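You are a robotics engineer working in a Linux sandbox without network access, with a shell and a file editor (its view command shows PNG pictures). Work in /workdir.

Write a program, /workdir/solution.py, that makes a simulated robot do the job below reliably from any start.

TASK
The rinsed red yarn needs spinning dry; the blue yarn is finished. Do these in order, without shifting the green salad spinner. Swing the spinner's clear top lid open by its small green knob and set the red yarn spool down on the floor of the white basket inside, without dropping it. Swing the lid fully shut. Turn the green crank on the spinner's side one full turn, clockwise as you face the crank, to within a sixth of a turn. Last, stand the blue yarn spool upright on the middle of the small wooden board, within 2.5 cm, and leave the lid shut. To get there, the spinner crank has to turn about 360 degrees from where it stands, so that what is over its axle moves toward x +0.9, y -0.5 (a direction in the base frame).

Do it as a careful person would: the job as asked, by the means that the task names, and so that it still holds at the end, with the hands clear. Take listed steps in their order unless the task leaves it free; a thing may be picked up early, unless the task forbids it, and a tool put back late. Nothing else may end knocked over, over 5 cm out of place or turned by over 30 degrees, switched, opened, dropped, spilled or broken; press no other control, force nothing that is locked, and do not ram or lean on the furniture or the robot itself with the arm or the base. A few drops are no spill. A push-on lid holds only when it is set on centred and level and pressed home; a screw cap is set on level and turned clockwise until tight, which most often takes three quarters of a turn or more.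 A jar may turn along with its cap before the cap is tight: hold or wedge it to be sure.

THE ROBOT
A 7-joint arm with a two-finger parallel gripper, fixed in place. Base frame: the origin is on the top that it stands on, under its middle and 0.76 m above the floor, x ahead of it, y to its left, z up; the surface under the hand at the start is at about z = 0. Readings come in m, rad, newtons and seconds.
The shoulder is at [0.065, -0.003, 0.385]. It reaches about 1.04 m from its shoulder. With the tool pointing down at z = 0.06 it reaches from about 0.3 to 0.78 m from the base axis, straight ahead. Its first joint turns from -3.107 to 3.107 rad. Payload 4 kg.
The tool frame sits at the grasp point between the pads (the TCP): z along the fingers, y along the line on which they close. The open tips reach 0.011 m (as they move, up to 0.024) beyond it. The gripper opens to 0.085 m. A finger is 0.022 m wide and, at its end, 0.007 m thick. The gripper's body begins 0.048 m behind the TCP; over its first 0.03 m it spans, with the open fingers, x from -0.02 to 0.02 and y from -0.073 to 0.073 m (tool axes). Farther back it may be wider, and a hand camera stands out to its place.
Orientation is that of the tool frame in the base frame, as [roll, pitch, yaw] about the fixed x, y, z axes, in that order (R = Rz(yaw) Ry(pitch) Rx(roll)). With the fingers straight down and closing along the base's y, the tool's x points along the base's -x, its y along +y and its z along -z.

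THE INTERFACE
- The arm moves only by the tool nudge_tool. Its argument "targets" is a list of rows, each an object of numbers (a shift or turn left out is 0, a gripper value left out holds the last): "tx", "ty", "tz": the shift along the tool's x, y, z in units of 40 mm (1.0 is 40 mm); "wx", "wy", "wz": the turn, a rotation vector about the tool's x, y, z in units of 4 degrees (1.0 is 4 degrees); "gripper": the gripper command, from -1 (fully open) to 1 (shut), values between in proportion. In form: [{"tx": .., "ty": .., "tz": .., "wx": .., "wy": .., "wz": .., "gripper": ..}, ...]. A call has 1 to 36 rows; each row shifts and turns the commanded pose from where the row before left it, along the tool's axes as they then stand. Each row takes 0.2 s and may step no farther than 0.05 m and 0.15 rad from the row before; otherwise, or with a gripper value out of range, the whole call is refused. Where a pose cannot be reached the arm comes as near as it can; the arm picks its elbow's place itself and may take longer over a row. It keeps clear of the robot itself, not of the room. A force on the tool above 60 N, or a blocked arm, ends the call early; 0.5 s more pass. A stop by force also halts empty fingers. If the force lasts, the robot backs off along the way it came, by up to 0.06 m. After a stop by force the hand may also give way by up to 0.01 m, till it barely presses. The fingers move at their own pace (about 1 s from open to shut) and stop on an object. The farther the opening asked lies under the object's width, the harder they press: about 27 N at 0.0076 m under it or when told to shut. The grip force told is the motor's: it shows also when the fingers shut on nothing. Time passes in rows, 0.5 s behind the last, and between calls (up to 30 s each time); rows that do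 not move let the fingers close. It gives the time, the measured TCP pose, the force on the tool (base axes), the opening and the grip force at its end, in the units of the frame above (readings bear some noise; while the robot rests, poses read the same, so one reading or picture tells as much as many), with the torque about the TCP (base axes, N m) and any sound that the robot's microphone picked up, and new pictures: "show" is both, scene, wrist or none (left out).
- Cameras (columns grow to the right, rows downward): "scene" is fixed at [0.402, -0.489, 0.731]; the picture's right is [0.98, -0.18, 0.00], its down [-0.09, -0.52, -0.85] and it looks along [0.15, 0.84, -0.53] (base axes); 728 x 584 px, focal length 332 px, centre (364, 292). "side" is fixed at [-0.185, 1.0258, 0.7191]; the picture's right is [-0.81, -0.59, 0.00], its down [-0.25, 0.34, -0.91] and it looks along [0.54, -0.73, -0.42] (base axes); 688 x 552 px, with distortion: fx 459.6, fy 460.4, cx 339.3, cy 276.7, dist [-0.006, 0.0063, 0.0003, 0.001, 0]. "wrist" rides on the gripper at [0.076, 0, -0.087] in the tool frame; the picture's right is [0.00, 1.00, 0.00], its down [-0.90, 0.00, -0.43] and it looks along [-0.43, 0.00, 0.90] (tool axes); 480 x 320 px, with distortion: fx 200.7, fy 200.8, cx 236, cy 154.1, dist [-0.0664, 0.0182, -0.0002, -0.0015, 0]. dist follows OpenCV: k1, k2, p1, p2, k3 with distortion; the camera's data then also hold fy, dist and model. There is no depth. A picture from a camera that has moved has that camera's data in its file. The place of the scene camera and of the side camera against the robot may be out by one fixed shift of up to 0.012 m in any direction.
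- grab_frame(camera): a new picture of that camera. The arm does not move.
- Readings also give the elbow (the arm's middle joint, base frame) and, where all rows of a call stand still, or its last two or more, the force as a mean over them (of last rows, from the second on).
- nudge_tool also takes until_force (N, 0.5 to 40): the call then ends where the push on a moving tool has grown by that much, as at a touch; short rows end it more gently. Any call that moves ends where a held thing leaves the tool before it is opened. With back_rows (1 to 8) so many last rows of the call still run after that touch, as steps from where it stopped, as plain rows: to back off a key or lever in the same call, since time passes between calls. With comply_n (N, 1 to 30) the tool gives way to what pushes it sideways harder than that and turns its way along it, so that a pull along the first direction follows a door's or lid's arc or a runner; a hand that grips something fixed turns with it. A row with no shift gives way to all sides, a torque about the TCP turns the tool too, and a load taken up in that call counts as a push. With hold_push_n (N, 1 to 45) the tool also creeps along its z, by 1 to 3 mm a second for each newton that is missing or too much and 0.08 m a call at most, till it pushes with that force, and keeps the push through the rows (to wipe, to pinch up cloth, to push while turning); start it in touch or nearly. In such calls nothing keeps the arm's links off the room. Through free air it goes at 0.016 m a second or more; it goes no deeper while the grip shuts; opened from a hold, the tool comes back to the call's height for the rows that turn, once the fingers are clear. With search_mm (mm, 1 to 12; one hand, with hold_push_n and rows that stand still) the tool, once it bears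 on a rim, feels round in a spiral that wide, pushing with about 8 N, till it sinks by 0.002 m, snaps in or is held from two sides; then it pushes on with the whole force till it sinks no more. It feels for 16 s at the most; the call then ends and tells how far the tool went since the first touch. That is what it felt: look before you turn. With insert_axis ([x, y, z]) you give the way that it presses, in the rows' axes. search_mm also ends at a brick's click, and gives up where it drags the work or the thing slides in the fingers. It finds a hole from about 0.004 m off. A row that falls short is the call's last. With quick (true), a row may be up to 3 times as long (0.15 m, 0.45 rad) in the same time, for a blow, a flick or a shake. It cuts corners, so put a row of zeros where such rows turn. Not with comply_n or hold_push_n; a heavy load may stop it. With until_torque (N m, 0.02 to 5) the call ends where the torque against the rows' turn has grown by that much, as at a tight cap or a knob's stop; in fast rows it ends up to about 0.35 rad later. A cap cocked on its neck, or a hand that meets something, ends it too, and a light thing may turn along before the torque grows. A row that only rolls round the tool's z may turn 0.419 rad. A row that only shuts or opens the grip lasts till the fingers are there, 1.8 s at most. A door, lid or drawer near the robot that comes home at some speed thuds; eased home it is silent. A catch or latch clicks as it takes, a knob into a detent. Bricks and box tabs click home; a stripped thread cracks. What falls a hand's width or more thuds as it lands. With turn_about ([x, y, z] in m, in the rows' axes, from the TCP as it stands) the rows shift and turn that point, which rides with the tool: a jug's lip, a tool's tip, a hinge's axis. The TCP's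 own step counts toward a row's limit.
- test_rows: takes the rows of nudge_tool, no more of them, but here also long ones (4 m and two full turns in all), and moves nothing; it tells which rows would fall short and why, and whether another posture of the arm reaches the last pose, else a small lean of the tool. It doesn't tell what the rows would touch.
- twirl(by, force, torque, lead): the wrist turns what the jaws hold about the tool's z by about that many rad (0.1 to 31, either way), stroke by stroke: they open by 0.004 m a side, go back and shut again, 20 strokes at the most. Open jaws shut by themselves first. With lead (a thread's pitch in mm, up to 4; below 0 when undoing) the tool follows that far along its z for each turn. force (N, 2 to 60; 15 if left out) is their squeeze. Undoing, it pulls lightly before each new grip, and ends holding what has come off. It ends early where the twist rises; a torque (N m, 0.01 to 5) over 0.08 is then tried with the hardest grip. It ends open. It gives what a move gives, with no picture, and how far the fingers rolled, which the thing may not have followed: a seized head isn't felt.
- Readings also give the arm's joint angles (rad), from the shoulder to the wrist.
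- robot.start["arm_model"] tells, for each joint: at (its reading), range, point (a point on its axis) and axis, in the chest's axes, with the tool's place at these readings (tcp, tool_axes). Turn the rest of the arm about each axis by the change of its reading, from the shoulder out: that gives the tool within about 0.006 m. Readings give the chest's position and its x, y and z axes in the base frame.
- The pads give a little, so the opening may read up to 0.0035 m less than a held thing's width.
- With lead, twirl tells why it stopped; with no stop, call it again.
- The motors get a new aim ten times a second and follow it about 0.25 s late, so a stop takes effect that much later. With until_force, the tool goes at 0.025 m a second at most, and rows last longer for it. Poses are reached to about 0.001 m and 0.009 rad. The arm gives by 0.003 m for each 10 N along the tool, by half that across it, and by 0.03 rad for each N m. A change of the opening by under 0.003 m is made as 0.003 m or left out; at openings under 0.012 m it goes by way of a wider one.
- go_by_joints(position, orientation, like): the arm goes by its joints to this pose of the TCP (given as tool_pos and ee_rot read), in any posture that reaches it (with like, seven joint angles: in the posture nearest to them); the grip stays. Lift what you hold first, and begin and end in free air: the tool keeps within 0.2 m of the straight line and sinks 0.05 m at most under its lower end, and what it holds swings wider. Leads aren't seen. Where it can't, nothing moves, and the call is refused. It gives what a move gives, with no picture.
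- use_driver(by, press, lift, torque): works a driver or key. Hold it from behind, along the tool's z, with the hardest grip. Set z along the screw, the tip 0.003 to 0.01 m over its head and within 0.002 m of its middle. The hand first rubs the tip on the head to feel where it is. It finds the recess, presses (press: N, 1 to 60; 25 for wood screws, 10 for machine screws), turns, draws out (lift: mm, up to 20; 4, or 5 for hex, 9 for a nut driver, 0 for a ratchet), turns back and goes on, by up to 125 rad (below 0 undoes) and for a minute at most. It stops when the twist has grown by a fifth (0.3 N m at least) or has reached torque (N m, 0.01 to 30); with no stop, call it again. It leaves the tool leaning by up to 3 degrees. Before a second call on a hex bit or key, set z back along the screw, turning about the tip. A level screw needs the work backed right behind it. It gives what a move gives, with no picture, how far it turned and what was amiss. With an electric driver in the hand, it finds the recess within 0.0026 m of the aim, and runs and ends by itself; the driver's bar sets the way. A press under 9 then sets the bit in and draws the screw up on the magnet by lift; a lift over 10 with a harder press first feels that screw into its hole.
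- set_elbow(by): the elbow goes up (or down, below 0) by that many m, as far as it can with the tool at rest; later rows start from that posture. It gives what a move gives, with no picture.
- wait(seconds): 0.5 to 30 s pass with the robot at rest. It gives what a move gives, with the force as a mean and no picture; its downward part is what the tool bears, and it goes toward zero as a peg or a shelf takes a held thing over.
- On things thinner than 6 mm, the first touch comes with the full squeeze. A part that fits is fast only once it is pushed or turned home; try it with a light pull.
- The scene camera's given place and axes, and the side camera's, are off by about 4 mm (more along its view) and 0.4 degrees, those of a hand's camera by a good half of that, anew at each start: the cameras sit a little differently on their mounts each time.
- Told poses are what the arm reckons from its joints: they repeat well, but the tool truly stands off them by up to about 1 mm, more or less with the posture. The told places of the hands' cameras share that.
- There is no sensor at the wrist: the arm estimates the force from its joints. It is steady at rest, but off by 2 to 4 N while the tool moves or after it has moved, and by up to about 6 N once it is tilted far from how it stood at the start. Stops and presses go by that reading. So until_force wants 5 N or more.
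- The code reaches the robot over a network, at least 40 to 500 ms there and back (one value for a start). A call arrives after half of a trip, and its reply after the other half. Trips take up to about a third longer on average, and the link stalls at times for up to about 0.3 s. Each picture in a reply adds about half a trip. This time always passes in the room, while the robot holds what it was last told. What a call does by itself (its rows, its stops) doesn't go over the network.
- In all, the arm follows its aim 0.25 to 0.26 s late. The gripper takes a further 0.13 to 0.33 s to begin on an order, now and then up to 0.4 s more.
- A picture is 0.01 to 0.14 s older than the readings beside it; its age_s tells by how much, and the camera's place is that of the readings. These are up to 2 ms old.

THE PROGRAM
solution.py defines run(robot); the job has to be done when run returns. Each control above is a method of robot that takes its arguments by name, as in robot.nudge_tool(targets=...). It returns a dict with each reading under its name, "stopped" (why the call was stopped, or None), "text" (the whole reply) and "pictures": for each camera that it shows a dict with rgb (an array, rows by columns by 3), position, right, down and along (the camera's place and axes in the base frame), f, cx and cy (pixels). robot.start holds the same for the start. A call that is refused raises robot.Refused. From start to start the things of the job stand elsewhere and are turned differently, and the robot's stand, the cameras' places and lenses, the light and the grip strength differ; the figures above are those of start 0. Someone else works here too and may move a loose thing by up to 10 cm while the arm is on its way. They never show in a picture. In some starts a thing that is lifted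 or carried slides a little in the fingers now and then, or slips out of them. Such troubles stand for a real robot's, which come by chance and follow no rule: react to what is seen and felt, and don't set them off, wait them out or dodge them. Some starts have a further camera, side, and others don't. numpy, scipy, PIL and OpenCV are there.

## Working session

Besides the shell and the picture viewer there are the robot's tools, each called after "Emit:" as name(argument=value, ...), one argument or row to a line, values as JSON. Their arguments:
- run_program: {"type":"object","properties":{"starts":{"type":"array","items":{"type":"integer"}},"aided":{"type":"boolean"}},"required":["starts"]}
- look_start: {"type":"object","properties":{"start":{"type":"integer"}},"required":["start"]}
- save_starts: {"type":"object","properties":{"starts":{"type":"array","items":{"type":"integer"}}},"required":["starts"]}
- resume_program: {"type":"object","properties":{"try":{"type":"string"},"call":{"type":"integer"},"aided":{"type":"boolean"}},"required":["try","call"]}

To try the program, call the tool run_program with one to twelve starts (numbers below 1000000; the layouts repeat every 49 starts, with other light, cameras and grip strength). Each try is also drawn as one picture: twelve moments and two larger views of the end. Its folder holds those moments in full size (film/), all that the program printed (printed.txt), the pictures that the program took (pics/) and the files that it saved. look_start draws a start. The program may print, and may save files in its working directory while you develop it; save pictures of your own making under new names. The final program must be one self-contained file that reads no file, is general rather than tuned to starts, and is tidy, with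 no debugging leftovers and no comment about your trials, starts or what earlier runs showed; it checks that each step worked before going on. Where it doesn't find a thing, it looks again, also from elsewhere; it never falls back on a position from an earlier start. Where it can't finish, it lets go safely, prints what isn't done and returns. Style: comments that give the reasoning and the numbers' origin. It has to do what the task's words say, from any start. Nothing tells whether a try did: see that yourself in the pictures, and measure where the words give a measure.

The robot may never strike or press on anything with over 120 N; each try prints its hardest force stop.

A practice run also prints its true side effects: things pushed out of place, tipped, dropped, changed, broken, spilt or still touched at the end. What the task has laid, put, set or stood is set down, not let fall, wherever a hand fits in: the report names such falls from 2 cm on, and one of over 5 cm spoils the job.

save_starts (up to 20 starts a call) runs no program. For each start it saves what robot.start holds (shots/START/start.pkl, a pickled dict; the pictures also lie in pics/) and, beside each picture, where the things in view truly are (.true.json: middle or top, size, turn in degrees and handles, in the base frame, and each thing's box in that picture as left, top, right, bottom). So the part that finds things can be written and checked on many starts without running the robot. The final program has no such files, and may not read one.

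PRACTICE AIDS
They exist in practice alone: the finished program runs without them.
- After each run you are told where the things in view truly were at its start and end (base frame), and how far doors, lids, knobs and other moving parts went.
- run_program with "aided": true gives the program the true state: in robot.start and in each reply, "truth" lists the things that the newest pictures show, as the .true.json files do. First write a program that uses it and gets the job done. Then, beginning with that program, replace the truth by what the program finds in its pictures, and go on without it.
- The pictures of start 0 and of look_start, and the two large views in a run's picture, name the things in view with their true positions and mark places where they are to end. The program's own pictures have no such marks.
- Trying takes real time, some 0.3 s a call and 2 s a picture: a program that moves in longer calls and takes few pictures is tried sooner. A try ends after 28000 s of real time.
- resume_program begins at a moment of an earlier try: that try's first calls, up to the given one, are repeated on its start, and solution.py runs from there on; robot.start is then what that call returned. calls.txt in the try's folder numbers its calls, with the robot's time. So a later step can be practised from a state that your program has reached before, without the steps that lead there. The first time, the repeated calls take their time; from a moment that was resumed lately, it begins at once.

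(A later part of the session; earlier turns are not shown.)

```bash
cd /workdir && ls && cat build.sh && wc -l src/*.py && cat src/p1_head.py src/p2_plan.py
```

```text
__pycache__
build.sh
common.py
dev
mont.py
old
pics
runs
shots
solution.py
src
start0
tab.py
#!/bin/bash
cd /workdir; cat src/p*.py > solution.py; [ "$1" = spy ] && cat dev/spy.py >> solution.py; python -m py_compile solution.py && wc -l solution.py
  169 src/p1_head.py
  261 src/p2_plan.py
  183 src/p3_ways.py
   71 src/p4_hand.py
  136 src/p5_eyes.py
  162 src/p6_find.py
  275 src/p7_job.py
 1257 total
"""Salad spinner job: open the lid, load the red spool, shut, crank once, shelve the blue spool.

The things are found by fitting their known shapes to outlines in the pictures.  The spinner
slides under a push of 2 to 4 N, which is less than the arm can feel, so every motion is planned
against a model of the arm and of the table, and each step is checked before the next begins.
Lengths are in m, angles in rad, and poses are 4 x 4 matrices (or arrays of them).
"""
import itertools
from collections import namedtuple

import cv2
import numpy as np
from scipy.ndimage import map_coordinates
from scipy.optimize import least_squares
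from scipy.sparse.csgraph import dijkstra
from scipy.spatial.transform import Rotation

X, Y, Z = np.eye(3)
DEG = np.pi / 180

# The spinner in its own frame: origin on the table under its axis, x towards the crank, y towards
# the hinge.  All sizes of things are those of their outlines in the pictures.
WALL_RADIUS, RIM_HEIGHT, LID_TOP = 0.128, 0.243, 0.250
BASKET_RADIUS, BASKET_FLOOR = 0.098, 0.119
HINGE = np.array([0.0, 0.1355, 0.244])
KNOB_END, KNOB_RADIUS, KNOB_LENGTH = np.array([0.0, -0.0895, 0.274]), 0.013, 0.024
AXLE = np.array([0.0, 0.0, 0.094])
HANDLE_END, HANDLE_RADIUS, HANDLE_LENGTH = np.array([0.217, 0.0, 0.029]), 0.011, 0.062
SPOOL_RADIUS, SPOOL_HALF, YARN_RADIUS, FLANGE = 0.030, 0.045, 0.027, 0.006
BOARD_HALF, BOARD_TOP = (0.090, 0.055), 0.012
FULL_OPENING = 0.085


class Setback(Exception):
    """An attempt at a step has failed; the message says how."""


# ----------------------------------------------------------------------------------- geometry

def norm(v):
    return np.sqrt(np.einsum("...i,...i", v, v))


def shift(vector):
    pose = np.zeros(np.shape(vector)[:-1] + (4, 4)) + np.eye(4)
    pose[..., :3, 3] = vector
    return pose


def slide(axis, length):
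    return shift(np.multiply.outer(length, axis))


def cross_matrix(axis):
    return np.pad(np.cross(np.eye(3), axis), (0, 1))


def turn(axis, angle):
    cross, angle = cross_matrix(axis), np.asarray(angle, float)[..., None, None]
    return np.eye(4) + np.sin(angle) * cross + (1 - np.cos(angle)) * (cross @ cross)


def twist(six):
    """The pose given by a shift and a rotation vector."""
    pose = shift(six[..., :3])
    pose[..., :3, :3] = Rotation.from_rotvec(six[..., 3:]).as_matrix()
    return pose


def between(first, second):
    """The shift and rotation vector that lead from one pose to another, in the first's axes."""
    step = np.linalg.inv(first) @ second
    return np.concatenate([origin(step), Rotation.from_matrix(step[..., :3, :3]).as_rotvec()], -1)


def near(first, second, length, angle):
    miss = between(first, second)
    return norm(miss[:3]) < length and norm(miss[3:]) < angle


def line(first, second, count):
    return first @ twist(np.linspace(0, 1, count)[:, None] * between(first, second))


def tool_pose(reply):
    return twist(np.r_[reply["tool_pos"], Rotation.from_euler("xyz", reply["ee_rot"]).as_rotvec()])


def origin(pose):
    return pose[..., :3, 3]


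def place(pose, points):
    return points @ np.swapaxes(pose[..., :3, :3], -1, -2) + origin(pose)[..., None, :]


def local(pose, points):
    return (points - origin(pose)[..., None, :]) @ pose[..., :3, :3]


def swing(pivot, angle):
    """Lid and crank both turn about the spinner's -x: the lid opens, the crank goes clockwise."""
    return shift(pivot) @ turn(-X, angle) @ shift(-pivot)


def knob_pose(angle):
    """Knob and handle have their origin at their free end, and z out along their axis."""
    return swing(HINGE, angle) @ shift(KNOB_END)


def handle_pose(angle):
    return swing(AXLE, angle) @ shift(HANDLE_END) @ turn(Y, 90 * DEG)


def ring(radius, z, count=24):
    angle = np.linspace(0, 2 * np.pi, count, endpoint=False)
    return np.stack([radius * np.cos(angle), radius * np.sin(angle), np.full(count, z)], 1)


def cylinder(radius, bottom, top):
    return np.vstack([ring(radius, bottom), ring(radius, top)])


def box(xs, ys, zs):
    return np.array(list(itertools.product(xs, ys, zs)), float)


def outside(*excess):
    """Signed distance from a box or cylinder, given how far a point exceeds each of its bounds."""
    deepest = np.maximum.reduce(excess)
    return np.where(deepest < 0, deepest, np.sqrt(sum(np.maximum(e, 0) ** 2 for e in excess)))


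def past(value, low, high):
    return abs(value - (low + high) / 2) - (high - low) / 2


def from_box(p, *spans):
    return outside(*(past(p[..., i], *span) for i, span in enumerate(spans)))


def from_cylinder(p, radius, bottom, top):
    return outside(norm(p[..., :2]) - radius, past(p[..., 2], bottom, top))


def search(cost, low, high, count=1500, widest=np.inf):
    """The parameters within bounds with the least cost, and that cost.

    It tries count random samples, then ever closer ones round the best so far, starting within
    a tenth of each range or of widest.
    """
    random = np.random.default_rng(0)
    low, high = np.array(low, float), np.array(high, float)
    samples = random.uniform(low, high, (count, len(low)))
    kept, costs = np.empty((0, len(low))), np.empty(0)
    for spread, keep in ((0.1, 60), (0.06, 40), (0.04, 20), (0.02, 10), (0.01, 5), (0, 1)):
        batches = np.array_split(samples, 1 + len(samples) // 1000)
        costs = np.concatenate([costs] + [cost(*batch.T[..., None]) for batch in batches])
        kept = np.vstack([kept, samples])
        order = costs.argsort()[:keep]
        kept, costs = kept[order], costs[order]
        samples = random.normal(random.choice(kept, min(count // 6, 1500)),
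                                spread * np.minimum(high - low, widest)).clip(low, high)
    return kept[0], costs[0]


# Fingers straight down, closing along y, camera towards -x.
DOWN = turn(Y, np.pi)


# ------------------------------------------------------------------- model of the arm and table

def finger_tip(opening):
    """How far the tips reach past the TCP: they swing on links 0.0575 long as they close."""
    return 0.011 + np.sqrt(0.0575 ** 2 - (0.037 - (FULL_OPENING - opening) / 2) ** 2) - 0.044


def hand_spheres(opening):
    """Spheres (x, y, z, radius) in the tool frame that cover the hand, as the pictures show it."""
    face, tip = opening / 2, finger_tip(opening)
    inner, outer = np.array([face + 0.007, tip - 0.044]), np.array([face + 0.026, tip - 0.051])
    root, knuckle = np.array([0.013, -0.078]), np.array([0.060, -0.080])
    links = (inner, outer, (inner + root) / 2, (outer + knuckle) / 2, knuckle)
    finger = np.array([(x, face + 0.0065, tip - back, 0.0065) for back in (0.006, 0.018, 0.031)
                       for x in (-0.005, 0.005)]
                      + [(x, y, z, 0.009) for y, z in links for x in (-0.011, 0.011)])
    body = ([(0, y, -0.068, 0.020) for y in (-0.01, 0.01)]                      # palm
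            + [(0, y, -0.090, 0.021) for y in (-0.025, 0.025)]
            + [(x, 0, -0.115, 0.015) for x in (-0.025, 0.025)]
            + [(0, 0, z, 0.043) for z in (-0.14, -0.175, -0.21, -0.25)]         # wrist
            + [(0, 0, -0.31, 0.058)]
            + [(-0.046, 0, z, 0.019) for z in (-0.096, -0.118)]                 # box on the back
            + [(0.085, 0, -0.104, 0.025), (0.052, 0, -0.122, 0.012)]            # camera, stalk
            + [(0.070, y, -0.163, 0.023) for y in (-0.028, 0, 0.028)])          # sensor housing
    return np.vstack([finger, finger * [1, -1, 1, 1], body])


class Arm:
    """The arm's kinematics, and how its controller shares a motion among the seven joints."""

    # The limits lie inside the real ones, and keep off the stretched elbow and the straight wrist,
    # where joints race.
    LOW = np.array([-2.6, -1.2, -2.4, 0.22, -2.85, 0.15, -2.92])
    HIGH = np.array([2.6, 2.1, 2.4, 2.48, 2.85, 2.0, 2.92])
    # Spheres that cover the links in the pictures: how far along each link, and the radius.
    UPPER = np.array([(0.3, 0.05), (0.45, 0.05), (0.6, 0.052), (0.75, 0.055), (0.88, 0.062)])
    FORE = np.array([(0, 0.07), (0.2, 0.056), (0.4, 0.05), (0.6, 0.048), (0.8, 0.052)])
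    LEVER = np.array([0.7, 0.7, 0.3, 0.5, 0.25, 0.35, 0.12])       # m that the hand goes per rad

    def __init__(self, start):
        model = start["arm_model"]
        self.at, self.tool = np.array(model["at"]), tool_pose(start)
        self.points = np.array(model["point"]) + start["chest position"]
        self.axes = np.array(model["axis"]) / norm(model["axis"])[:, None]
        self.twists = shift(self.points) @ [cross_matrix(a) for a in self.axes] @ shift(-self.points)
        shoulder, elbow, wrist = self.points[1::2]
        self.shoulder = np.array([*self.points[0, :2], shoulder[2]])
        self.lengths = norm(np.diff([shoulder, elbow, wrist, origin(self.tool)], axis=0))
        self.upper = shoulder + self.UPPER[:, :1] * (elbow - shoulder)
        self.fore = elbow + self.FORE[:, :1] * (wrist - elbow)

    def moves(self, q):
        """How each link has moved from where it was at the start."""
        angle = (q - self.at)[..., None, None]
        moves = np.eye(4) + np.sin(angle) * self.twists + (1 - np.cos(angle)) * (self.twists @ self.twists)
        for joint in range(1, 7):
            moves[..., joint, :, :] = moves[..., joint - 1, :, :] @ moves[..., joint, :, :]
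        return moves

    def pose(self, q):
        return self.moves(q)[..., 6, :, :] @ self.tool

    def spheres(self, q, opening):
        """Spheres (x, y, z, radius) that cover the upper arm, the forearm and the hand."""
        moves, hand = self.moves(q), hand_spheres(opening)
        points = np.concatenate([place(moves[..., 2, :, :], self.upper),
                                 place(moves[..., 3, :, :], self.fore),
                                 place(moves[..., 6, :, :] @ self.tool, hand[:, :3])], -2)
        radii = np.r_[self.UPPER[:, 1], self.FORE[:, 1], hand[:, 3]]
        return np.concatenate([points, radii[:, None] + 0 * points[..., :1]], -1)

    def step(self, q, goal):
        """Like the controller, goes towards the goal by the least motion of the joints."""
        moves = self.moves(q)
        tool = moves[..., 6, :, :] @ self.tool
        axes = (moves[..., :3, :3] @ self.axes[..., None])[..., 0]
        arms = origin(tool)[..., None, :] - place(moves, self.points[:, None])[..., 0, :]
        rates = np.concatenate([np.cross(axes, arms), axes], -1)
        miss = np.concatenate([origin(goal) - origin(tool),
                               np.cross(tool[..., :3, :3], goal[..., :3, :3], axis=-2).sum(-1) / 2], -1)
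        damped = np.swapaxes(rates, -1, -2) @ rates + 1e-5 * np.eye(6)
        return q + np.clip((rates @ np.linalg.solve(damped, miss[..., None]))[..., 0], -0.6, 0.6)

    def follow(self, q, poses):
        """The postures through which rows along these poses (... x steps x 4 x 4) lead."""
        way = []
        for goal in np.moveaxis(poses, -3, 0):
            q = self.step(self.step(q, goal), goal)
            # Out of reach, the elbow's angle goes on below zero, so that the search can find back.
            way.append(q - np.eye(7)[3] * self.overreach(goal)[..., None])
        return np.stack(way, -2)

    def wrist(self, pose):
        return origin(pose) - self.lengths[2] * pose[..., :3, 2] - self.shoulder

    def overreach(self, pose):
        return (norm(self.wrist(pose)) > self.lengths[:2].sum()) * 4 * norm(self.wrist(pose))

    def posture(self, pose, q3):
        """Joint angles for tool poses, with the elbow swung aside by joint 3.

        The closed form leaves out the links' small sideways offsets; follow makes up for them.
        """
        (upper, fore, _), wrist = self.lengths, self.wrist(pose)
        q4 = np.arccos(np.clip((norm(wrist) ** 2 - upper ** 2 - fore ** 2) / (2 * upper * fore), -1, 0.98))
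        out, radius = fore * np.sin(q4), norm(wrist[..., :2])
        aside = np.arcsin(np.clip(out * np.sin(q3) / radius, -1, 1))
        q1 = np.arctan2(wrist[..., 1], wrist[..., 0]) + aside
        q2 = (np.arctan2(radius * np.cos(aside), wrist[..., 2])
              - np.arctan2(out * np.cos(q3), upper + fore * np.cos(q4)))
        rest = turn(Y, -q4) @ turn(Z, q3) @ turn(Y, -q2) @ turn(Z, -q1) @ pose
        q5 = -np.arctan2(rest[..., 1, 2], rest[..., 0, 2])
        q6 = np.arccos(np.clip(rest[..., 2, 2], -1, 1))
        q7 = np.arctan2(rest[..., 2, 1], rest[..., 2, 0])
        q = np.stack([q1, q2, q3 + 0 * q1, q4, q5, q6, q7], -1)
        return self.follow(q, pose[..., None, :, :])[..., 0, :]


BLOCKED = 100.0


def tightness(room):
    """Sums what it costs to have this much room: under 1 each while there is any, else BLOCKED."""
    return np.where(room > 0, np.exp(-abs(room)), BLOCKED * (1 - room)).sum(-1)


class World:
    """What is known to stand on the table, and what it costs the arm to come near it."""

    def __init__(self, arm):
        self.arm = arm
        self.things = {}            # poses of "spinner", "red spool", "blue spool" and "board"
        self.lid = self.crank = 0.0

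    @property
    def spinner(self):
        return self.things["spinner"]

    @property
    def table(self):
        return origin(self.spinner)[2]

    def resting(self, name, x, y, yaw, lying):
        """Poses of a thing at rest at these places; a spool may be in the basket or on the board."""
        points = np.stack([x, y, self.table + 0 * x], -1)
        if "spool" in name:
            on_board = self.distances(points + 0.005 * Z, self.lid, self.crank).get("board", 1) < 0
            in_basket = norm(points - origin(self.spinner)) < BASKET_RADIUS
            points[..., 2] += (np.where(in_basket, BASKET_FLOOR, BOARD_TOP * on_board)
                               + np.where(lying, SPOOL_RADIUS, SPOOL_HALF))
        return shift(points) @ turn(Z, yaw) @ turn(Y, lying * 90 * DEG)

    def settled(self, name, pose):
        """The pose at rest that is nearest to the given one."""
        lying = abs(pose[2:3, 2]) < 0.7
        heading = pose[:, 2 if lying[0] else 0]
        return self.resting(name, *pose[:2, 3:], np.arctan2(heading[1], heading[0]), lying)[0]

    def distances(self, points, lid, crank):
        """Signed distances of points (N x M x 3) from each thing and each part of the spinner."""
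        found = {}
        for name, pose in self.things.items():
            p = local(pose, points)
            if name == "board":
                found[name] = from_box(p, *((-h, h) for h in BOARD_HALF), (0, BOARD_TOP))
            elif name != "spinner":
                found[name] = from_cylinder(p, SPOOL_RADIUS, -SPOOL_HALF, SPOOL_HALF)
            else:
                on_lid, on_handle = local(swing(HINGE, lid), p), local(handle_pose(crank), p)
                found.update(
                    table=p[..., 2],
                    bowl=np.maximum(from_cylinder(p, WALL_RADIUS, 0, RIM_HEIGHT),
                                    -from_cylinder(p, BASKET_RADIUS, BASKET_FLOOR, 1)),
                    mat=from_box(p, (-0.135, 0.135), (-0.135, 0.135), (0, 0.012)),
                    hinge=from_box(p, (-0.03, 0.03), (0.12, 0.141), (0.2, LID_TOP)),
                    gear=from_box(p, (0.11, 0.141), (-0.025, 0.025), (0.072, 0.114)),
                    lid=from_cylinder(on_lid, WALL_RADIUS, RIM_HEIGHT, LID_TOP),
                    knob=from_cylinder(on_lid - KNOB_END, KNOB_RADIUS, -KNOB_LENGTH, 0),
                    crank=from_box(on_handle, (-0.077, 0.01), (-0.012, 0.012), (-0.077, -0.063)),
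                    handle=from_cylinder(on_handle, HANDLE_RADIUS, -HANDLE_LENGTH, 0))
        return found

    def gaps(self, q, lid, crank, held, opening=FULL_OPENING, skip=None):
        """The room between each thing and the arm, with a spool at the pose held in the hand."""
        spheres = self.arm.spheres(q, opening)
        if held is not None:
            rims = np.vstack([ring(SPOOL_RADIUS - 0.006, z, 8) for z in (-0.039, 0, 0.039)])
            rims = np.insert(place(self.arm.pose(q) @ held, rims), 3, 0.007, -1)
            spheres = np.concatenate([spheres, rims], 1)
        points, radii = spheres[..., :3], spheres[0, :, 3]
        found = self.distances(points, lid, crank)
        found.pop(skip, None)
        # The robot's own plate, mast and column, placed from the shoulder as the pictures show.
        p, on_links = points - self.arm.shoulder, np.arange(len(radii)) < 10
        found.update(plate=from_box(p, (-0.15, 0.06), (-0.135, 0.215), (-0.307, -0.285)),
                     mast=from_cylinder(p - [-0.11, 0.165, 0], 0.028, -0.3, 0.8),
                     column=from_cylinder(p, 0.07, -0.4, 0.07) + on_links)
        # The links' places are less sure than the hand's, so their room counts for less.
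        weight = np.where(on_links, 0.5, 1)
        return np.stack([((d - radii) * weight).min(1) for d in found.values()], 1)

    def cost(self, q, berth=0.007, lid=None, crank=None, held=None, **state):
        """Cost of postures (ways x steps x 7); it rises within berth of things and near limits."""
        cost = tightness(np.minimum(q - self.arm.LOW, self.arm.HIGH - q) / 0.1)
        # Only ways within the limits are worth the test for collisions; the others rank behind.
        good = np.broadcast_to((cost < BLOCKED).all(-1, keepdims=True), cost.shape)
        if good.any():
            lid = np.broadcast_to(self.lid if lid is None else lid, cost.shape)[good]
            crank = np.broadcast_to(self.crank if crank is None else crank, cost.shape)[good]
            if held is not None:
                held = np.broadcast_to(held, cost.shape + (4, 4))[good]
            cost[good] += tightness(self.gaps(q[good], lid, crank, held, **state) / berth)
        return np.where(good, cost, cost + 5 * BLOCKED)

    def way_cost(self, q, *legs):
        """Cost of ways from the postures q along legs, each given as (poses, state of things)."""
        total = 0
        for poses, state in legs:
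            way = self.arm.follow(q, poses)
            cost, q = self.cost(way, **state), way[:, -1]
            flips = (abs(np.diff(way, axis=1)) > 0.9).any((1, 2))
            total += (cost.max(1) + cost.mean(1)) / 2 + BLOCKED * (flips | (cost.max(1) > BLOCKED))
        return total

    def route(self, start, goal, **state):
        """Postures from one to another, with straight legs between that give things a wide berth.

        They are picked among random ones.  Only the legs that lie on the shortest way so far are
        tested, until that way consists of tested legs alone.
        """
        random, lever = np.random.default_rng(0), self.arm.LEVER

        def cost(q):
            return self.cost(q[:, None], 0.03, **state)

        # The arm may have come to rest in touch with something, and has to be let out of that.
        limit = BLOCKED + cost(start[None]).max()
        for count in (100, 300):
            along = np.clip(random.uniform(-0.5, 1.5, (count, 1)), 0, 1)
            nodes = random.normal(start + along * (goal - start),
                                  random.uniform(0.02, 0.25, (count, 1)) / lever.clip(0.4))
            nodes = np.vstack([start, goal, nodes[cost(nodes)[:, 0].argsort()[:count // 3]]])
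            lengths, nearness = norm((nodes[:, None] - nodes) * lever), cost(nodes).clip(0, 3)
            weights, tested = (lengths + 0.05) * (1 + nearness + nearness.T), set()
            while True:
                total, before = dijkstra(weights, indices=1, return_predecessors=True)
                if np.isinf(total[0]):
                    break
                path = [0]
                while path[-1] != 1:
                    path.append(before[path[-1]])
                untested = set(zip(path, path[1:])) - tested
                if not untested:
                    return nodes[path]
                for i, j in untested:
                    leg = cost(np.linspace(nodes[i], nodes[j], 3 + int(lengths[i, j] / 0.015)))
                    factor = 1 + 3 * leg.mean() if leg.max() < limit else np.inf
                    weights[i, j] = weights[j, i] = (lengths[i, j] + 0.05) * factor
                    tested.update([(i, j), (j, i)])
        raise Setback("there is no free way for the arm")
```

```bash
cd /workdir && cat src/p3_ways.py src/p4_hand.py
```

```text
# ------------------------------------------------------------------------------ ways of the hand

# The lid falls back from under 82 degrees and has its stop at 95.
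LID_OPEN, LID_STAYS = 92 * DEG, 84 * DEG
# How far back the fingers begin and end their way to knob or handle, and to a spool.
PART_BACK, SPOOL_BACK = 0.055, 0.10
ANY_ANGLE, ELBOW_SWING = (-np.pi, np.pi), (-1.3, 1.3)

# What the hand swings things by.  The fingers pass over it with 12 or 7 mm to spare on each side.
Lever = namedtuple("Lever", "name moves pose width passing")
KNOB = Lever("knob", "lid", knob_pose, 2 * KNOB_RADIUS, 0.050)
HANDLE = Lever("handle", "crank", handle_pose, 2 * HANDLE_RADIUS, 0.036)


def grasp(roll, tilt, height, depth):
    """The tool on a cylinder along z: rolled about it and tilted about the closing line.

    The point at height on the cylinder's axis lies between the pads, depth past the TCP.
    """
    return slide(Z, height) @ turn(Z, roll) @ DOWN @ turn(Y, tilt) @ slide(Z, -depth)


def back(pose, length):
    return pose @ slide(Z, -np.asarray(length))


def above(pose, height):
    return slide(Z, height) @ pose


def best(cost, what, *bounds):
    """The cheapest free way; where the first search finds a tight one or none, it tries harder."""
    choice, total = search(cost, *zip(*bounds))
    if total > 5:
        choice, total = min((choice, total), search(cost, *zip(*bounds), 7500), key=lambda r: r[1])
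    if total >= BLOCKED:
        raise Setback(f"the arm has no room to {what}")
    return choice


class Planner:
    """Chooses grips and viewpoints.  Each plan comes with the posture in which it begins."""

    def __init__(self, world, now):
        self.world, self.arm, self.now = world, world.arm, now

    def begin(self, poses, q3):
        """Postures for a column of poses, and the cost of going there and of the elbow's swing."""
        q = self.arm.posture(poses, q3)[:, 0]
        return q, 0.3 * norm((q - self.now) * self.arm.LEVER) + 0.3 * q3[:, 0] ** 2

    def stroke(self, lever, holds, goal):
        """Tool poses and angles that swing a lever to the goal, held at evenly spaced holds."""
        now = getattr(self.world, lever.moves)
        angles = now + (goal - now) * np.linspace(0, 1, holds.shape[-3])
        return self.world.spinner @ lever.pose(angles) @ holds, angles

    def stroke_cost(self, lever, holds, goal, q3):
        """Cost of reaching a lever, swinging it, and withdrawing from it."""
        (poses, angles), steps = self.stroke(lever, holds, goal), np.linspace(0, PART_BACK, 3)
        q, cost = self.begin(back(poses[:, :1], PART_BACK), q3)
        passing = {"opening": lever.passing, "skip": lever.name}
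        return cost + self.world.way_cost(
            q, (back(poses[:, :1], steps[::-1]), passing),
            (poses, {"opening": lever.width, "skip": lever.name, lever.moves: angles}),
            (back(poses[:, -1:], steps), {**passing, lever.moves: angles[:, -1:]}))

    def with_posture(self, lever, holds, goal, q3):
        first = self.stroke(lever, holds, goal)[0][0]
        return holds, goal, self.arm.posture(back(first, PART_BACK), q3)

    def lid(self, opening_it):
        """Holds on the knob that swing the lid, and the angle to which they do.

        The arm cannot always follow the lid through a quarter turn, so the knob may pivot between
        the pads; that loads the spinner and is kept small.
        """
        def holds(roll, first, last, height, count):
            # With the knob 0.013 past the TCP, the pads' corners stay off the lid at any tilt.
            return grasp(roll, first + (last - first) * np.linspace(0, 1, count), height, 0.013)

        def cost(q3, goal, roll, first, last, height):
            liking = (abs(last - first) + 0.2 * (first ** 2 + last ** 2)
                      + ((height + 0.006) / 0.003) ** 2 + ((goals[1] - goal) / 0.05) ** 2)
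            return liking[:, 0] + self.stroke_cost(KNOB, holds(roll, first, last, height, 8), goal, q3)

        goals = (LID_STAYS + 2 * DEG, LID_OPEN) if opening_it else (0, 0)
        q3, goal, *hold = best(cost, "swing the lid", ELBOW_SWING, goals, ANY_ANGLE, (-1.8, 1.8),
                               (-1.8, 1.8), (-0.006, 0))
        return self.with_posture(KNOB, holds(*hold, 30), goal, q3)

    def crank(self, end):
        """Holds on the handle for one stroke of the crank towards the end angle, and its goal.

        The handle does not spin on its pin, so the hand turns with it and then takes a new grip.
        """
        def holds(roll, tilt, height, count):
            return grasp(roll, tilt + np.zeros(count), height, 0.012)

        def cost(q3, goal, roll, tilt, height):
            liking = 3 * (farthest - goal) + 0.4 * ((height + 0.02) / 0.015) ** 2
            return liking[:, 0] + self.stroke_cost(HANDLE, holds(roll, tilt, height, 5), goal, q3)

        # Past 60 degrees, an error in the axle's place would pull the spinner by more than that.
        nearest, farthest = np.minimum(end, self.world.crank + np.array([8, 60]) * DEG)
        q3, goal, *hold = best(cost, "turn the crank", ELBOW_SWING, (nearest, farthest), ANY_ANGLE,
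                               (-2.4, 2.4), (-0.03, 0))
        return self.with_posture(HANDLE, holds(*hold, 16), goal, q3)

    def put_cost(self, name, stand, held, q3, *put):
        pose = stand.pose(held, *put)
        q, cost = self.begin(above(pose, stand.lift), q3)
        holding = {"opening": 2 * SPOOL_RADIUS, "held": held, "skip": name}
        return cost + 0.4 * (put[1] ** 2 + put[2] ** 2)[:, 0] + self.world.way_cost(
            q, (above(pose, np.linspace(stand.lift, 0.015, 5)), holding),
            (back(pose, np.linspace(0, SPOOL_BACK, 4)), {"skip": name}))

    def pick(self, name, stand):
        """The tool's pose on a spool, such that the same hold can set it upright on its stand."""
        def hold(flip, roll, tilt, height):
            # Either end of a spool that lies on its side may become its top.
            spool = self.world.things[name] @ turn(X, np.pi * (flip > 0)) @ turn(Z, roll)
            tool = grasp(0, tilt, height, 0.003)
            return spool @ tool, np.linalg.inv(tool)

        def cost(q3, flip, roll, tilt, height, *put):
            pose, held = hold(flip, roll, tilt, height)
            q, total = self.begin(back(pose, SPOOL_BACK), q3)
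            total += self.world.way_cost(
                q, (back(pose, np.linspace(SPOOL_BACK, 0, 4)), {"skip": name}),
                (above(pose, np.array([0.04, 0.08])), {"skip": name}))
            liking = 1.2 * tilt ** 2 + ((height - 0.025) / 0.012) ** 2
            return total + liking[:, 0] + self.put_cost(name, stand, held, *put)

        lying = abs(self.world.things[name][2, 2]) < 0.5
        q3, *choice = best(cost, f"carry the {name}", ELBOW_SWING, (-1, lying), ANY_ANGLE,
                           (-1.3, 1.3), (0.012, 0.032), ELBOW_SWING, ANY_ANGLE, (-1, 1), (-1, 1))
        pose, held = hold(*choice[:4])
        return pose, self.arm.posture(back(pose, SPOOL_BACK), q3), held

    def put(self, name, stand, held):
        q3, *choice = best(lambda *put: self.put_cost(name, stand, held, *put),
                           f"set the {name} down", ELBOW_SWING, ANY_ANGLE, (-1, 1), (-1, 1))
        pose = stand.pose(held, *choice)
        return pose, self.arm.posture(above(pose, stand.lift), q3)

    def look(self, mount, target, distance, earlier, held):
        """A pose from which the wrist camera sees the target, unlike the earlier poses."""
        # The fingers fill the lower part of the picture, and a held spool its middle too.
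        above_centre = (12 if held is None else 25) * DEG

        def tool(azimuth, slant, roll, reach):
            camera = (shift(target) @ turn(Z, azimuth) @ turn(Y, slant) @ turn(Z, roll) @ DOWN
                      @ slide(Z, -reach) @ turn(X, -above_centre))
            return camera @ np.linalg.inv(mount)

        def cost(q3, azimuth, slant, roll, reach):
            pose = tool(azimuth, slant, roll, reach)
            q, total = self.begin(pose, q3)
            sight = target + np.linspace(0.1, 1, 12)[:, None] * (origin(pose @ mount) - target)
            bowl = self.world.distances(sight, self.world.lid, self.world.crank)["bowl"].min(1)
            liking = ((reach - distance) / 0.08) ** 2 + ((slant - 25 * DEG) / 0.35) ** 2
            for other in earlier:
                total += 3 * np.exp(-norm(between(other, pose[:, 0])[:, 3:]) ** 2 / 1.5)
            return (total + (liking + self.world.cost(q[:, None], 0.03, held=held))[:, 0]
                    + 3 * np.exp(-np.maximum(bowl, -0.02) / 0.02))

        q3, *choice = best(cost, "look", ELBOW_SWING, ANY_ANGLE, (0, 1), ANY_ANGLE,
                           (distance - 0.05, distance + 0.25))
        return tool(*choice), self.arm.posture(tool(*choice), q3)


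class Stand:
    """Where a spool is to stand: a point, the leeway about it, and how high the way in starts."""

    def __init__(self, point, leeway, lift):
        self.point, self.leeway, self.lift = point, leeway, lift

    def pose(self, held, roll, dx, dy):
        middle = self.point + SPOOL_HALF * Z + self.leeway * np.stack([dx, dy, 0 * dx], -1)
        return shift(middle) @ turn(Z, roll) @ np.linalg.inv(held)


# ---------------------------------------------------------------------------- moving the robot

class Hand:
    """The robot's controls in terms of tool poses."""

    ROW_UNITS = np.array([0.04] * 3 + [4 * DEG] * 3)
    ROW_KEYS = ("tx", "ty", "tz", "wx", "wy", "wz")

    def __init__(self, robot):
        self.robot = robot
        self.take(robot.start)

    def take(self, reply):
        self.reply, self.opening = reply, reply["opening"]
        self.pose, self.q = tool_pose(reply), np.array(reply["joint angles"])

    def arrived(self, goal):
        return not self.reply["stopped"] and near(self.pose, goal, 0.012, 0.08)

    def follow(self, poses, step, start=None, **options):
        """Goes through the poses in rows of at most step m; tells whether it got to their end.

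        Rows count from the robot's last aim.  In free air that is the measured pose; where a grip
        may have bent the arm, it has to be given as start.
        """
        way = [self.pose if start is None else start]
        for pose in poses:
            six = between(way[-1], pose)
            count = max(norm(six[:3]) / step, norm(six[3:]) / min(7 * step, 0.14))
            way.extend(line(way[-1], pose, 2 + int(count))[1:])
        rows = between(np.array(way[:-1]), np.array(way[1:])) / self.ROW_UNITS
        rows = [dict(zip(self.ROW_KEYS, row)) for row in rows.tolist()]
        for first in range(0, len(rows), 36):
            self.take(self.robot.nudge_tool(targets=rows[first:first + 36], **options))
            if not self.arrived(way[min(first + 36, len(rows))]):
                return False
        return True

    def grip(self, opening):
        if abs(opening - self.opening) > 0.002:
            command = float(np.clip(1 - 2 * opening / FULL_OPENING, -1, 1))
            self.take(self.robot.nudge_tool(targets=[{"gripper": command}]))

    def holds(self, width, slack=0.0035):
        """The pads give by up to 0.0035; on nothing the fingers go on to the opening asked."""
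        return width - slack < self.opening < width + 0.003

    def go(self, arm, postures, goal):
        """Goes straight in joint space through the postures, to end at the goal pose.

        Unlike rows, this decides where the elbow goes.  In pieces of 0.6 rad the tool strays
        too little from a straight line for the robot to take another way.
        """
        way = np.vstack([np.linspace(a, b, 2 + int(abs(b - a)[:6].max() / 0.6))[1:]
                         for a, b in zip(postures, postures[1:])])
        for q, pose in zip(way, [*arm.pose(way[:-1]), goal]):
            angles = Rotation.from_matrix(pose[:3, :3]).as_euler("xyz")
            try:
                self.take(self.robot.go_by_joints(position=origin(pose).tolist(),
                                                  orientation=angles.tolist(), like=q.tolist()))
            except self.robot.Refused:
                # Rows along the same way get through where the robot's own planning gives up.
                self.follow([*arm.pose(np.linspace(self.q, q, 10)[1:-1]), pose], 0.02)
            if not self.arrived(pose):
                return False
        return True

    def pictures(self, *cameras):
        return {name: self.robot.grab_frame(camera=name)["pictures"][name] for name in cameras}
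```

```bash
cd /workdir && cat src/p5_eyes.py src/p6_find.py
```

```text
# --------------------------------------------------------------------------------------- seeing

# Each colour's hue, and how far off it a pixel no longer counts, in degrees.  The table and the
# basket are nearly grey: their chroma stays under FAINT (of 255), that of the things is above.
HUES = {"green": (102, 45), "wood": (34, 24), "red": (358, 20), "blue": (218, 24)}
FAINT = 18.0


def shape(name, pose, lid, crank):
    """The convex parts of a thing, each with its colour and its corners in the base frame."""
    if name == "board":
        corner = 0.012
        middles = box(*((corner - half, half - corner) for half in BOARD_HALF), (0, BOARD_TOP))
        parts = {"board": ("wood", pose, (middles[:, None] + ring(corner, 0, 8)).reshape(-1, 3))}
    elif name == "spinner":
        parts = {
            "bowl": ("green", pose, np.vstack([ring(0.109, 0.0145), ring(0.1264, 0.106)])),
            "wall": ("white", pose, cylinder(WALL_RADIUS, 0.106, RIM_HEIGHT)),
            "hinge": ("green", pose, box((-0.03, 0.03), (0.127, 0.141), (0.201, 0.249))),
            "gear": ("green", pose, box((0.12, 0.14), (-0.024, 0.024), (0.072, 0.112))),
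            "knob": ("green", pose @ knob_pose(lid), cylinder(KNOB_RADIUS, -KNOB_LENGTH, 0)),
            "handle": ("green", pose @ handle_pose(crank),
                       cylinder(HANDLE_RADIUS, -HANDLE_LENGTH, 0))}
    else:
        flange = cylinder(SPOOL_RADIUS, SPOOL_HALF - FLANGE, SPOOL_HALF)
        yarn = cylinder(YARN_RADIUS, FLANGE - SPOOL_HALF, SPOOL_HALF - FLANGE)
        parts = {"top": ("wood", pose, flange), "foot": ("wood", pose, -flange),
                 "yarn": (name.split()[0], pose, yarn)}
    return {part: (colour, place(at, corners)) for part, (colour, at, corners) in parts.items()}


class View:
    """A picture with its camera, and the spheres of the arm as it stood."""

    BALL = box(*[(-1, 0.001, 1)] * 3) / norm(box(*[(-1, 0.001, 1)] * 3))[:, None]
    COMPASS = ring(1, 0, 8)[:, :2].T

    def __init__(self, camera, picture, spheres):
        self.camera, self.picture, self.pose = camera, picture, camera_pose(picture)
        self.arm = spheres[:, None, :3] + spheres[:, None, 3:] * self.BALL
        rgb = cv2.GaussianBlur(picture["rgb"].astype(np.float32), (0, 0), 0.6)
        hue, chroma = cv2.cvtColor(rgb, cv2.COLOR_RGB2HSV)[..., 0], np.ptp(rgb, axis=2)
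        self.strength = {
            colour: chroma * np.clip(2 - 2 * abs((hue - own + 180) % 360 - 180) / width, 0, 1)
            for colour, (own, width) in HUES.items()}
        # The basket is about twice as bright as the table, which is most of the picture's dark.
        self.strength["white"] = FAINT * (rgb.min(2) / 60).clip(0, 2)

    def project(self, points):
        picture, p = self.picture, local(self.pose, points)
        x, y = np.moveaxis(p[..., :2] / np.maximum(p[..., 2:], 0.005), -1, 0).clip(-5, 5)
        k1, k2, p1, p2, k3 = picture.get("dist", np.zeros(5))
        r2 = np.minimum(x * x + y * y, 4)           # the lens model holds only near the picture
        scale = 1 + r2 * (k1 + r2 * (k2 + r2 * k3)) + 2 * (p1 * y + p2 * x)
        return np.stack([picture["cx"] + picture["f"] * (x * scale + p2 * r2),
                         picture["cy"] + picture.get("fy", picture["f"]) * (y * scale + p1 * r2)], -1)

    def shows(self, colour, pixels):
        """From 0 to 1, how surely these pixels have the colour."""
        return np.clip(sample(self.strength[colour], pixels, 0) / FAINT - 1, 0, 1)

    def contrast(self, colour, corners):
        """The share of a part's outline that has the colour inside and not outside."""
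        pixels = self.project(corners)
        rim = np.take_along_axis(pixels, (pixels @ self.COMPASS).argmax(-2)[..., None], -2)
        middle = rim.mean(-2, keepdims=True)
        rim = np.concatenate([rim, (rim + np.roll(rim, 1, -2)) / 2], -2) - middle
        # Big parts are probed 0.015 from their outline, small ones by a third of their size.
        step = min(0.3, 0.018 / norm(corners - corners.mean(-2, keepdims=True)).max()) * rim
        return (self.shows(colour, middle + rim - step)
                * (1 - self.shows(colour, middle + rim + step))).mean(-1)

    def paint(self, parts):
        """Which of the parts each pixel should show: its number, -1 for none, -2 for the arm."""
        canvas = np.full(self.picture["rgb"].shape[:2], -1, np.float32)
        bodies = [(n, corners) for n, (_, corners) in enumerate(parts)] + [(-2, b) for b in self.arm]
        for number, corners in sorted(bodies, key=lambda b: -norm(b[1] - origin(self.pose)).max()):
            if local(self.pose, corners)[:, 2].min() > 0.005:
                hull = cv2.convexHull(self.project(corners).round().astype(np.int32))
                cv2.fillConvexPoly(canvas, hull, number)
        return canvas

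    def edges(self, parts, count, reach):
        """For each of the first parts, the edges within reach (pixels) of its free outline.

        Gives the outline's points as weights of the corners, their normals, where along each the
        edge lies, and how many points of the outline should have been seen.
        """
        canvas, found = self.paint(parts), []
        for number, (colour, corners) in enumerate(parts[:count]):
            pixels = self.project(corners)
            hull = cv2.convexHull(pixels.astype(np.float32), returnPoints=False)[:, 0]
            sides = pixels[np.roll(hull, -1)] - pixels[hull]
            ends = np.cumsum(norm(sides) + 1e-6)
            along = np.linspace(0, ends[-1], int(np.clip(ends[-1] / 3, 12, 80)), endpoint=False)
            k = np.searchsorted(ends, along)
            left = ((ends[k] - along) / (norm(sides[k]) + 1e-6))[:, None]
            own = np.eye(len(corners))
            weights = left * own[hull[k]] + (1 - left) * own[np.roll(hull, -1)[k]]
            normals = sides[k, ::-1] * [1, -1] / (norm(sides[k])[:, None] + 1e-6)

            def across(image, offsets, order):
                points = self.project(weights @ corners)[:, None] + offsets[:, None] * normals[:, None]
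                return sample(image, points, order)

            inner, outer = across(canvas, np.array([-2, 3]), 0).T
            alike = [n for n, (other, _) in enumerate(parts) if other == colour]
            free = (inner == number) & ~np.isin(outer, alike + [-2, NOWHERE]) & (colour in HUES)
            offsets = np.arange(-reach - 2, reach + 2.1, 0.5)
            f = across(self.strength.get(colour, canvas), offsets, 1)
            # The steepest fall of the colour, placed between the samples by a parabola.
            fall = f[:, 2:-6] + f[:, 3:-5] - f[:, 5:-3] - f[:, 6:-2]
            row, peak = np.arange(len(f)), fall[:, 1:-1].argmax(1) + 1
            before, top, after = (fall[row, peak + i] for i in (-1, 0, 1))
            shifted = (after - before) / np.maximum(4 * top - 2 * before - 2 * after, 1e-6)
            good = (free & (top >= np.maximum(before, after)) & (f.min(1) >= 0)
                    & (f[row, peak] > FAINT) & (f[row, peak + 8] < 0.5 * f[row, peak]))
            at = ((self.project(weights @ corners) * normals).sum(1)
                  + offsets[4] + 0.5 * (peak + shifted))
            found.append((weights[good], normals[good], at[good], free.sum()))
        return found


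NOWHERE = -3


def sample(image, pixels, order):
    return map_coordinates(image, [pixels[..., 1], pixels[..., 0]], order=order, cval=NOWHERE)


def camera_pose(picture):
    pose = shift(picture["position"])
    pose[:3, :3] = np.transpose([picture[axis] for axis in ("right", "down", "along")])
    return pose


Sighting = namedtuple("Sighting", "pose lid crank met due")


def confirmed(sighting):
    """Whether enough of the outlines has met an edge.

    Hinge and gear are often seen through the basket or against the bowl, and a spool's foot is a
    sliver, so these are not asked for.  Yarn is soft-edged and may glare.
    """
    met, due = sighting.met, sighting.due
    shares = {"bowl": 0.45, "knob": 0.5, "handle": 0.5, "board": 0.6, "top": 0.4, "yarn": 0.3}
    asked = [part for part in met if part in shares]
    return (all(met[part] >= shares[part] * due[part] - 3 for part in asked)
            and sum(met[part] for part in asked) >= max(15, 0.55 * sum(due[p] for p in asked)))


class Eyes:
    """Keeps the world's things where the pictures show them."""

    # How far a guess may be off: by shifts and turns in the thing's axes, and at lid and crank.
    UNKNOWN = np.array([0.03, 0.03, 0.03, 0, 0, 0.1, 0, 0.04])
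    FLAT = np.array([0.005, 0.005, 0, 0, 0, 0.03, 0.02, 0.04])
    UPRIGHT = np.array([0.005, 0.005, 0, 0, 0, 0, 0, 0])
    LYING = np.array([0, 0.005, 0.005, 0.1, 0, 0, 0, 0])
    IN_HAND = np.array([0.005, 0.005, 0.005, 0.1, 0.1, 0, 0, 0])
    # How far the cameras sit off their told poses, by the robot's description.
    WRIST_OFF, FIXED_OFF = np.repeat([0.0025, 0.25 * DEG], 3), np.repeat([0.01, 0.4 * DEG], 3)

    def __init__(self, world, hand):
        self.world, self.hand = world, hand
        pictures = hand.robot.start["pictures"]
        self.errors = {camera: np.zeros(6) for camera in pictures}
        self.mount = np.linalg.inv(hand.pose) @ camera_pose(pictures["wrist"])

    def views(self, pictures):
        spheres = self.world.arm.spheres(self.hand.q, self.hand.opening)
        return self.corrected([View(camera, p, spheres) for camera, p in pictures.items()])

    def corrected(self, views):
        for view in views:
            view.pose = camera_pose(view.picture) @ twist(self.errors[view.camera])
        return views

    def look(self, *cameras):
        return self.views(self.hand.pictures(*(cameras or self.errors)))

    def fit(self, name, views, guess, spread, cameras=()):
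        """Moves a thing, and the cameras named, until its outlines lie on the edges.

        The guess is its pose with the angles of lid and crank.  The sighting also tells for each
        part how many points of the outline have met an edge, of how many that should be in sight.
        """
        world, (pose, lid, crank) = self.world, guess
        others = [part for other, at in world.things.items() if other != name
                  for part in shape(other, at, world.lid, world.crank).values()]
        spread = np.concatenate([spread] + [self.WRIST_OFF if camera == "wrist" else self.FIXED_OFF
                                            for camera in cameras])

        def state(x):
            x = x * spread
            if cameras:
                self.errors.update(zip(cameras, x[8:].reshape(-1, 6)))
                self.corrected(views)
            return pose @ twist(x[:6]), lid + x[6], crank + x[7]

        def misses(x):
            parts = shape(name, *state(x)).values()
            return [[(view.project(weights @ corners) * normals).sum(1) - at
                     for (_, corners), (weights, normals, at, _) in zip(parts, found)]
                    for view, found in zip(views, edges)]

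        x = np.zeros(len(spread))
        for reach in (8, 4, 2.5, 2.5):
            parts = shape(name, *state(x))
            edges = [view.edges([*parts.values(), *others], len(parts), reach) for view in views]
            # Edges are good to about half a pixel; the loss lets go of those of other things.
            x = least_squares(lambda x: np.concatenate([x] + [2 * m for v in misses(x) for m in v]),
                              x, loss="cauchy", max_nfev=12).x
        met = np.sum([[(abs(miss) < 1.5).sum() for miss in view] for view in misses(x)], 0)
        due = np.sum([[part[3] for part in found] for found in edges], 0)
        return Sighting(*state(x), dict(zip(parts, met)), dict(zip(parts, due)))

    def search(self, name, views, middle, radius):
        """The likeliest pose of a thing at rest within the radius, from its colours alone."""
        world = self.world

        def pose(x, y, z, yaw, tipped):
            if "spinner" in world.things:
                return world.resting(name, x, y, yaw, tipped > 0)
            return shift(np.stack([x, y, z], -1)) @ turn(Z, yaw)

        def contrast(columns, *wanted):
            parts = shape(name, pose(*columns)[:, 0], world.lid, world.crank)
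            return np.array([[view.contrast(*parts[part]) for view in views]
                             for part in wanted or parts])

        def together(*columns):
            # The logarithm asks for each part, so that a flange alone does not make a spool.
            wanted = ("bowl", "wall") if name == "spinner" else ()
            return -np.log(0.2 + contrast(columns, *wanted).sum(1)).sum(0)

        def sharply(*columns):
            return -(contrast(columns, "bowl", "hinge", "knob", "handle") ** 2).sum((0, 1))

        # Until the spinner is found, the table may be at any height at which the arm can work.
        heights = (world.table,) * 2 if "spinner" in world.things else (-0.4, 0.5)
        low = np.array([*middle[:2] - radius, heights[0], -np.pi, -1])
        high = np.array([*middle[:2] + radius, heights[1], np.pi, 1 if "spool" in name else -1])
        choice, _ = search(together, low, high, int(40000 * radius), (0.3, 0.3, 0.3, 3, 0))
        if name == "spinner":
            # Bowl and wall give the place to within 0.06; the small parts then give the turn.
            slack = np.array([0.06, 0.06, 0.06, 7, 0])
            choice, _ = search(sharply, np.maximum(low, choice - slack),
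                               np.minimum(high, choice + slack), 20000)
        return pose(*choice[:, None])[0]

    def angles(self, views):
        """The likeliest angles of lid and crank; one that is hidden stays as it is believed."""
        world, steps = self.world, np.linspace(-1, 1, 181)
        lid, crank = (0.5 + steps / 2) * 95 * DEG, world.crank + steps * np.pi
        parts = shape("spinner", world.spinner, lid, crank)
        return [angles[(sum(view.contrast(*parts[part]) ** 2 for view in views)
                        - 0.1 * abs(angles - believed)).argmax()]
                for part, angles, believed in (("knob", lid, world.lid), ("handle", crank, world.crank))]

    def guesses(self, name, views):
        world = self.world
        if name in world.things:
            pose = world.settled(name, world.things[name])
            yield pose, world.lid, world.crank
            if name == "spinner":
                yield pose, *self.angles(views)
            yield self.search(name, views, origin(pose), 0.2), world.lid, world.crank
        yield self.search(name, views, np.zeros(3), 1.1), world.lid, world.crank

    def accept(self, name, sighting):
        if confirmed(sighting):
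            self.world.things[name] = sighting.pose
            self.world.lid, self.world.crank = sighting.lid, sighting.crank
        return confirmed(sighting)

    def find(self, name, views):
        """Brings a thing's pose up to date; tells whether the views confirm it."""
        for number, guess in enumerate(self.guesses(name, views)):
            lying = guess[0][2, 2] < 0.5
            spread = self.FLAT if "spool" not in name else self.LYING if lying else self.UPRIGHT
            sighting = self.fit(name, views, guess, spread)
            if self.accept(name, sighting):
                return True
            if number == 0 and name in self.world.things and sum(sighting.due.values()) < 15:
                break                   # its place is out of sight, so nothing says it has moved
        return False

    def calibrate(self, views):
        """Finds the spinner and, by it, how the cameras really sit; tells whether that worked."""
        self.errors = dict.fromkeys(self.errors, np.zeros(6))
        self.world.things.pop("spinner", None)
        pose = self.search("spinner", self.corrected(views), np.zeros(3), 1.1)
        sighting = self.fit("spinner", views, (pose, 0, 0), self.UNKNOWN, list(self.errors))
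        return self.accept("spinner", sighting)
```

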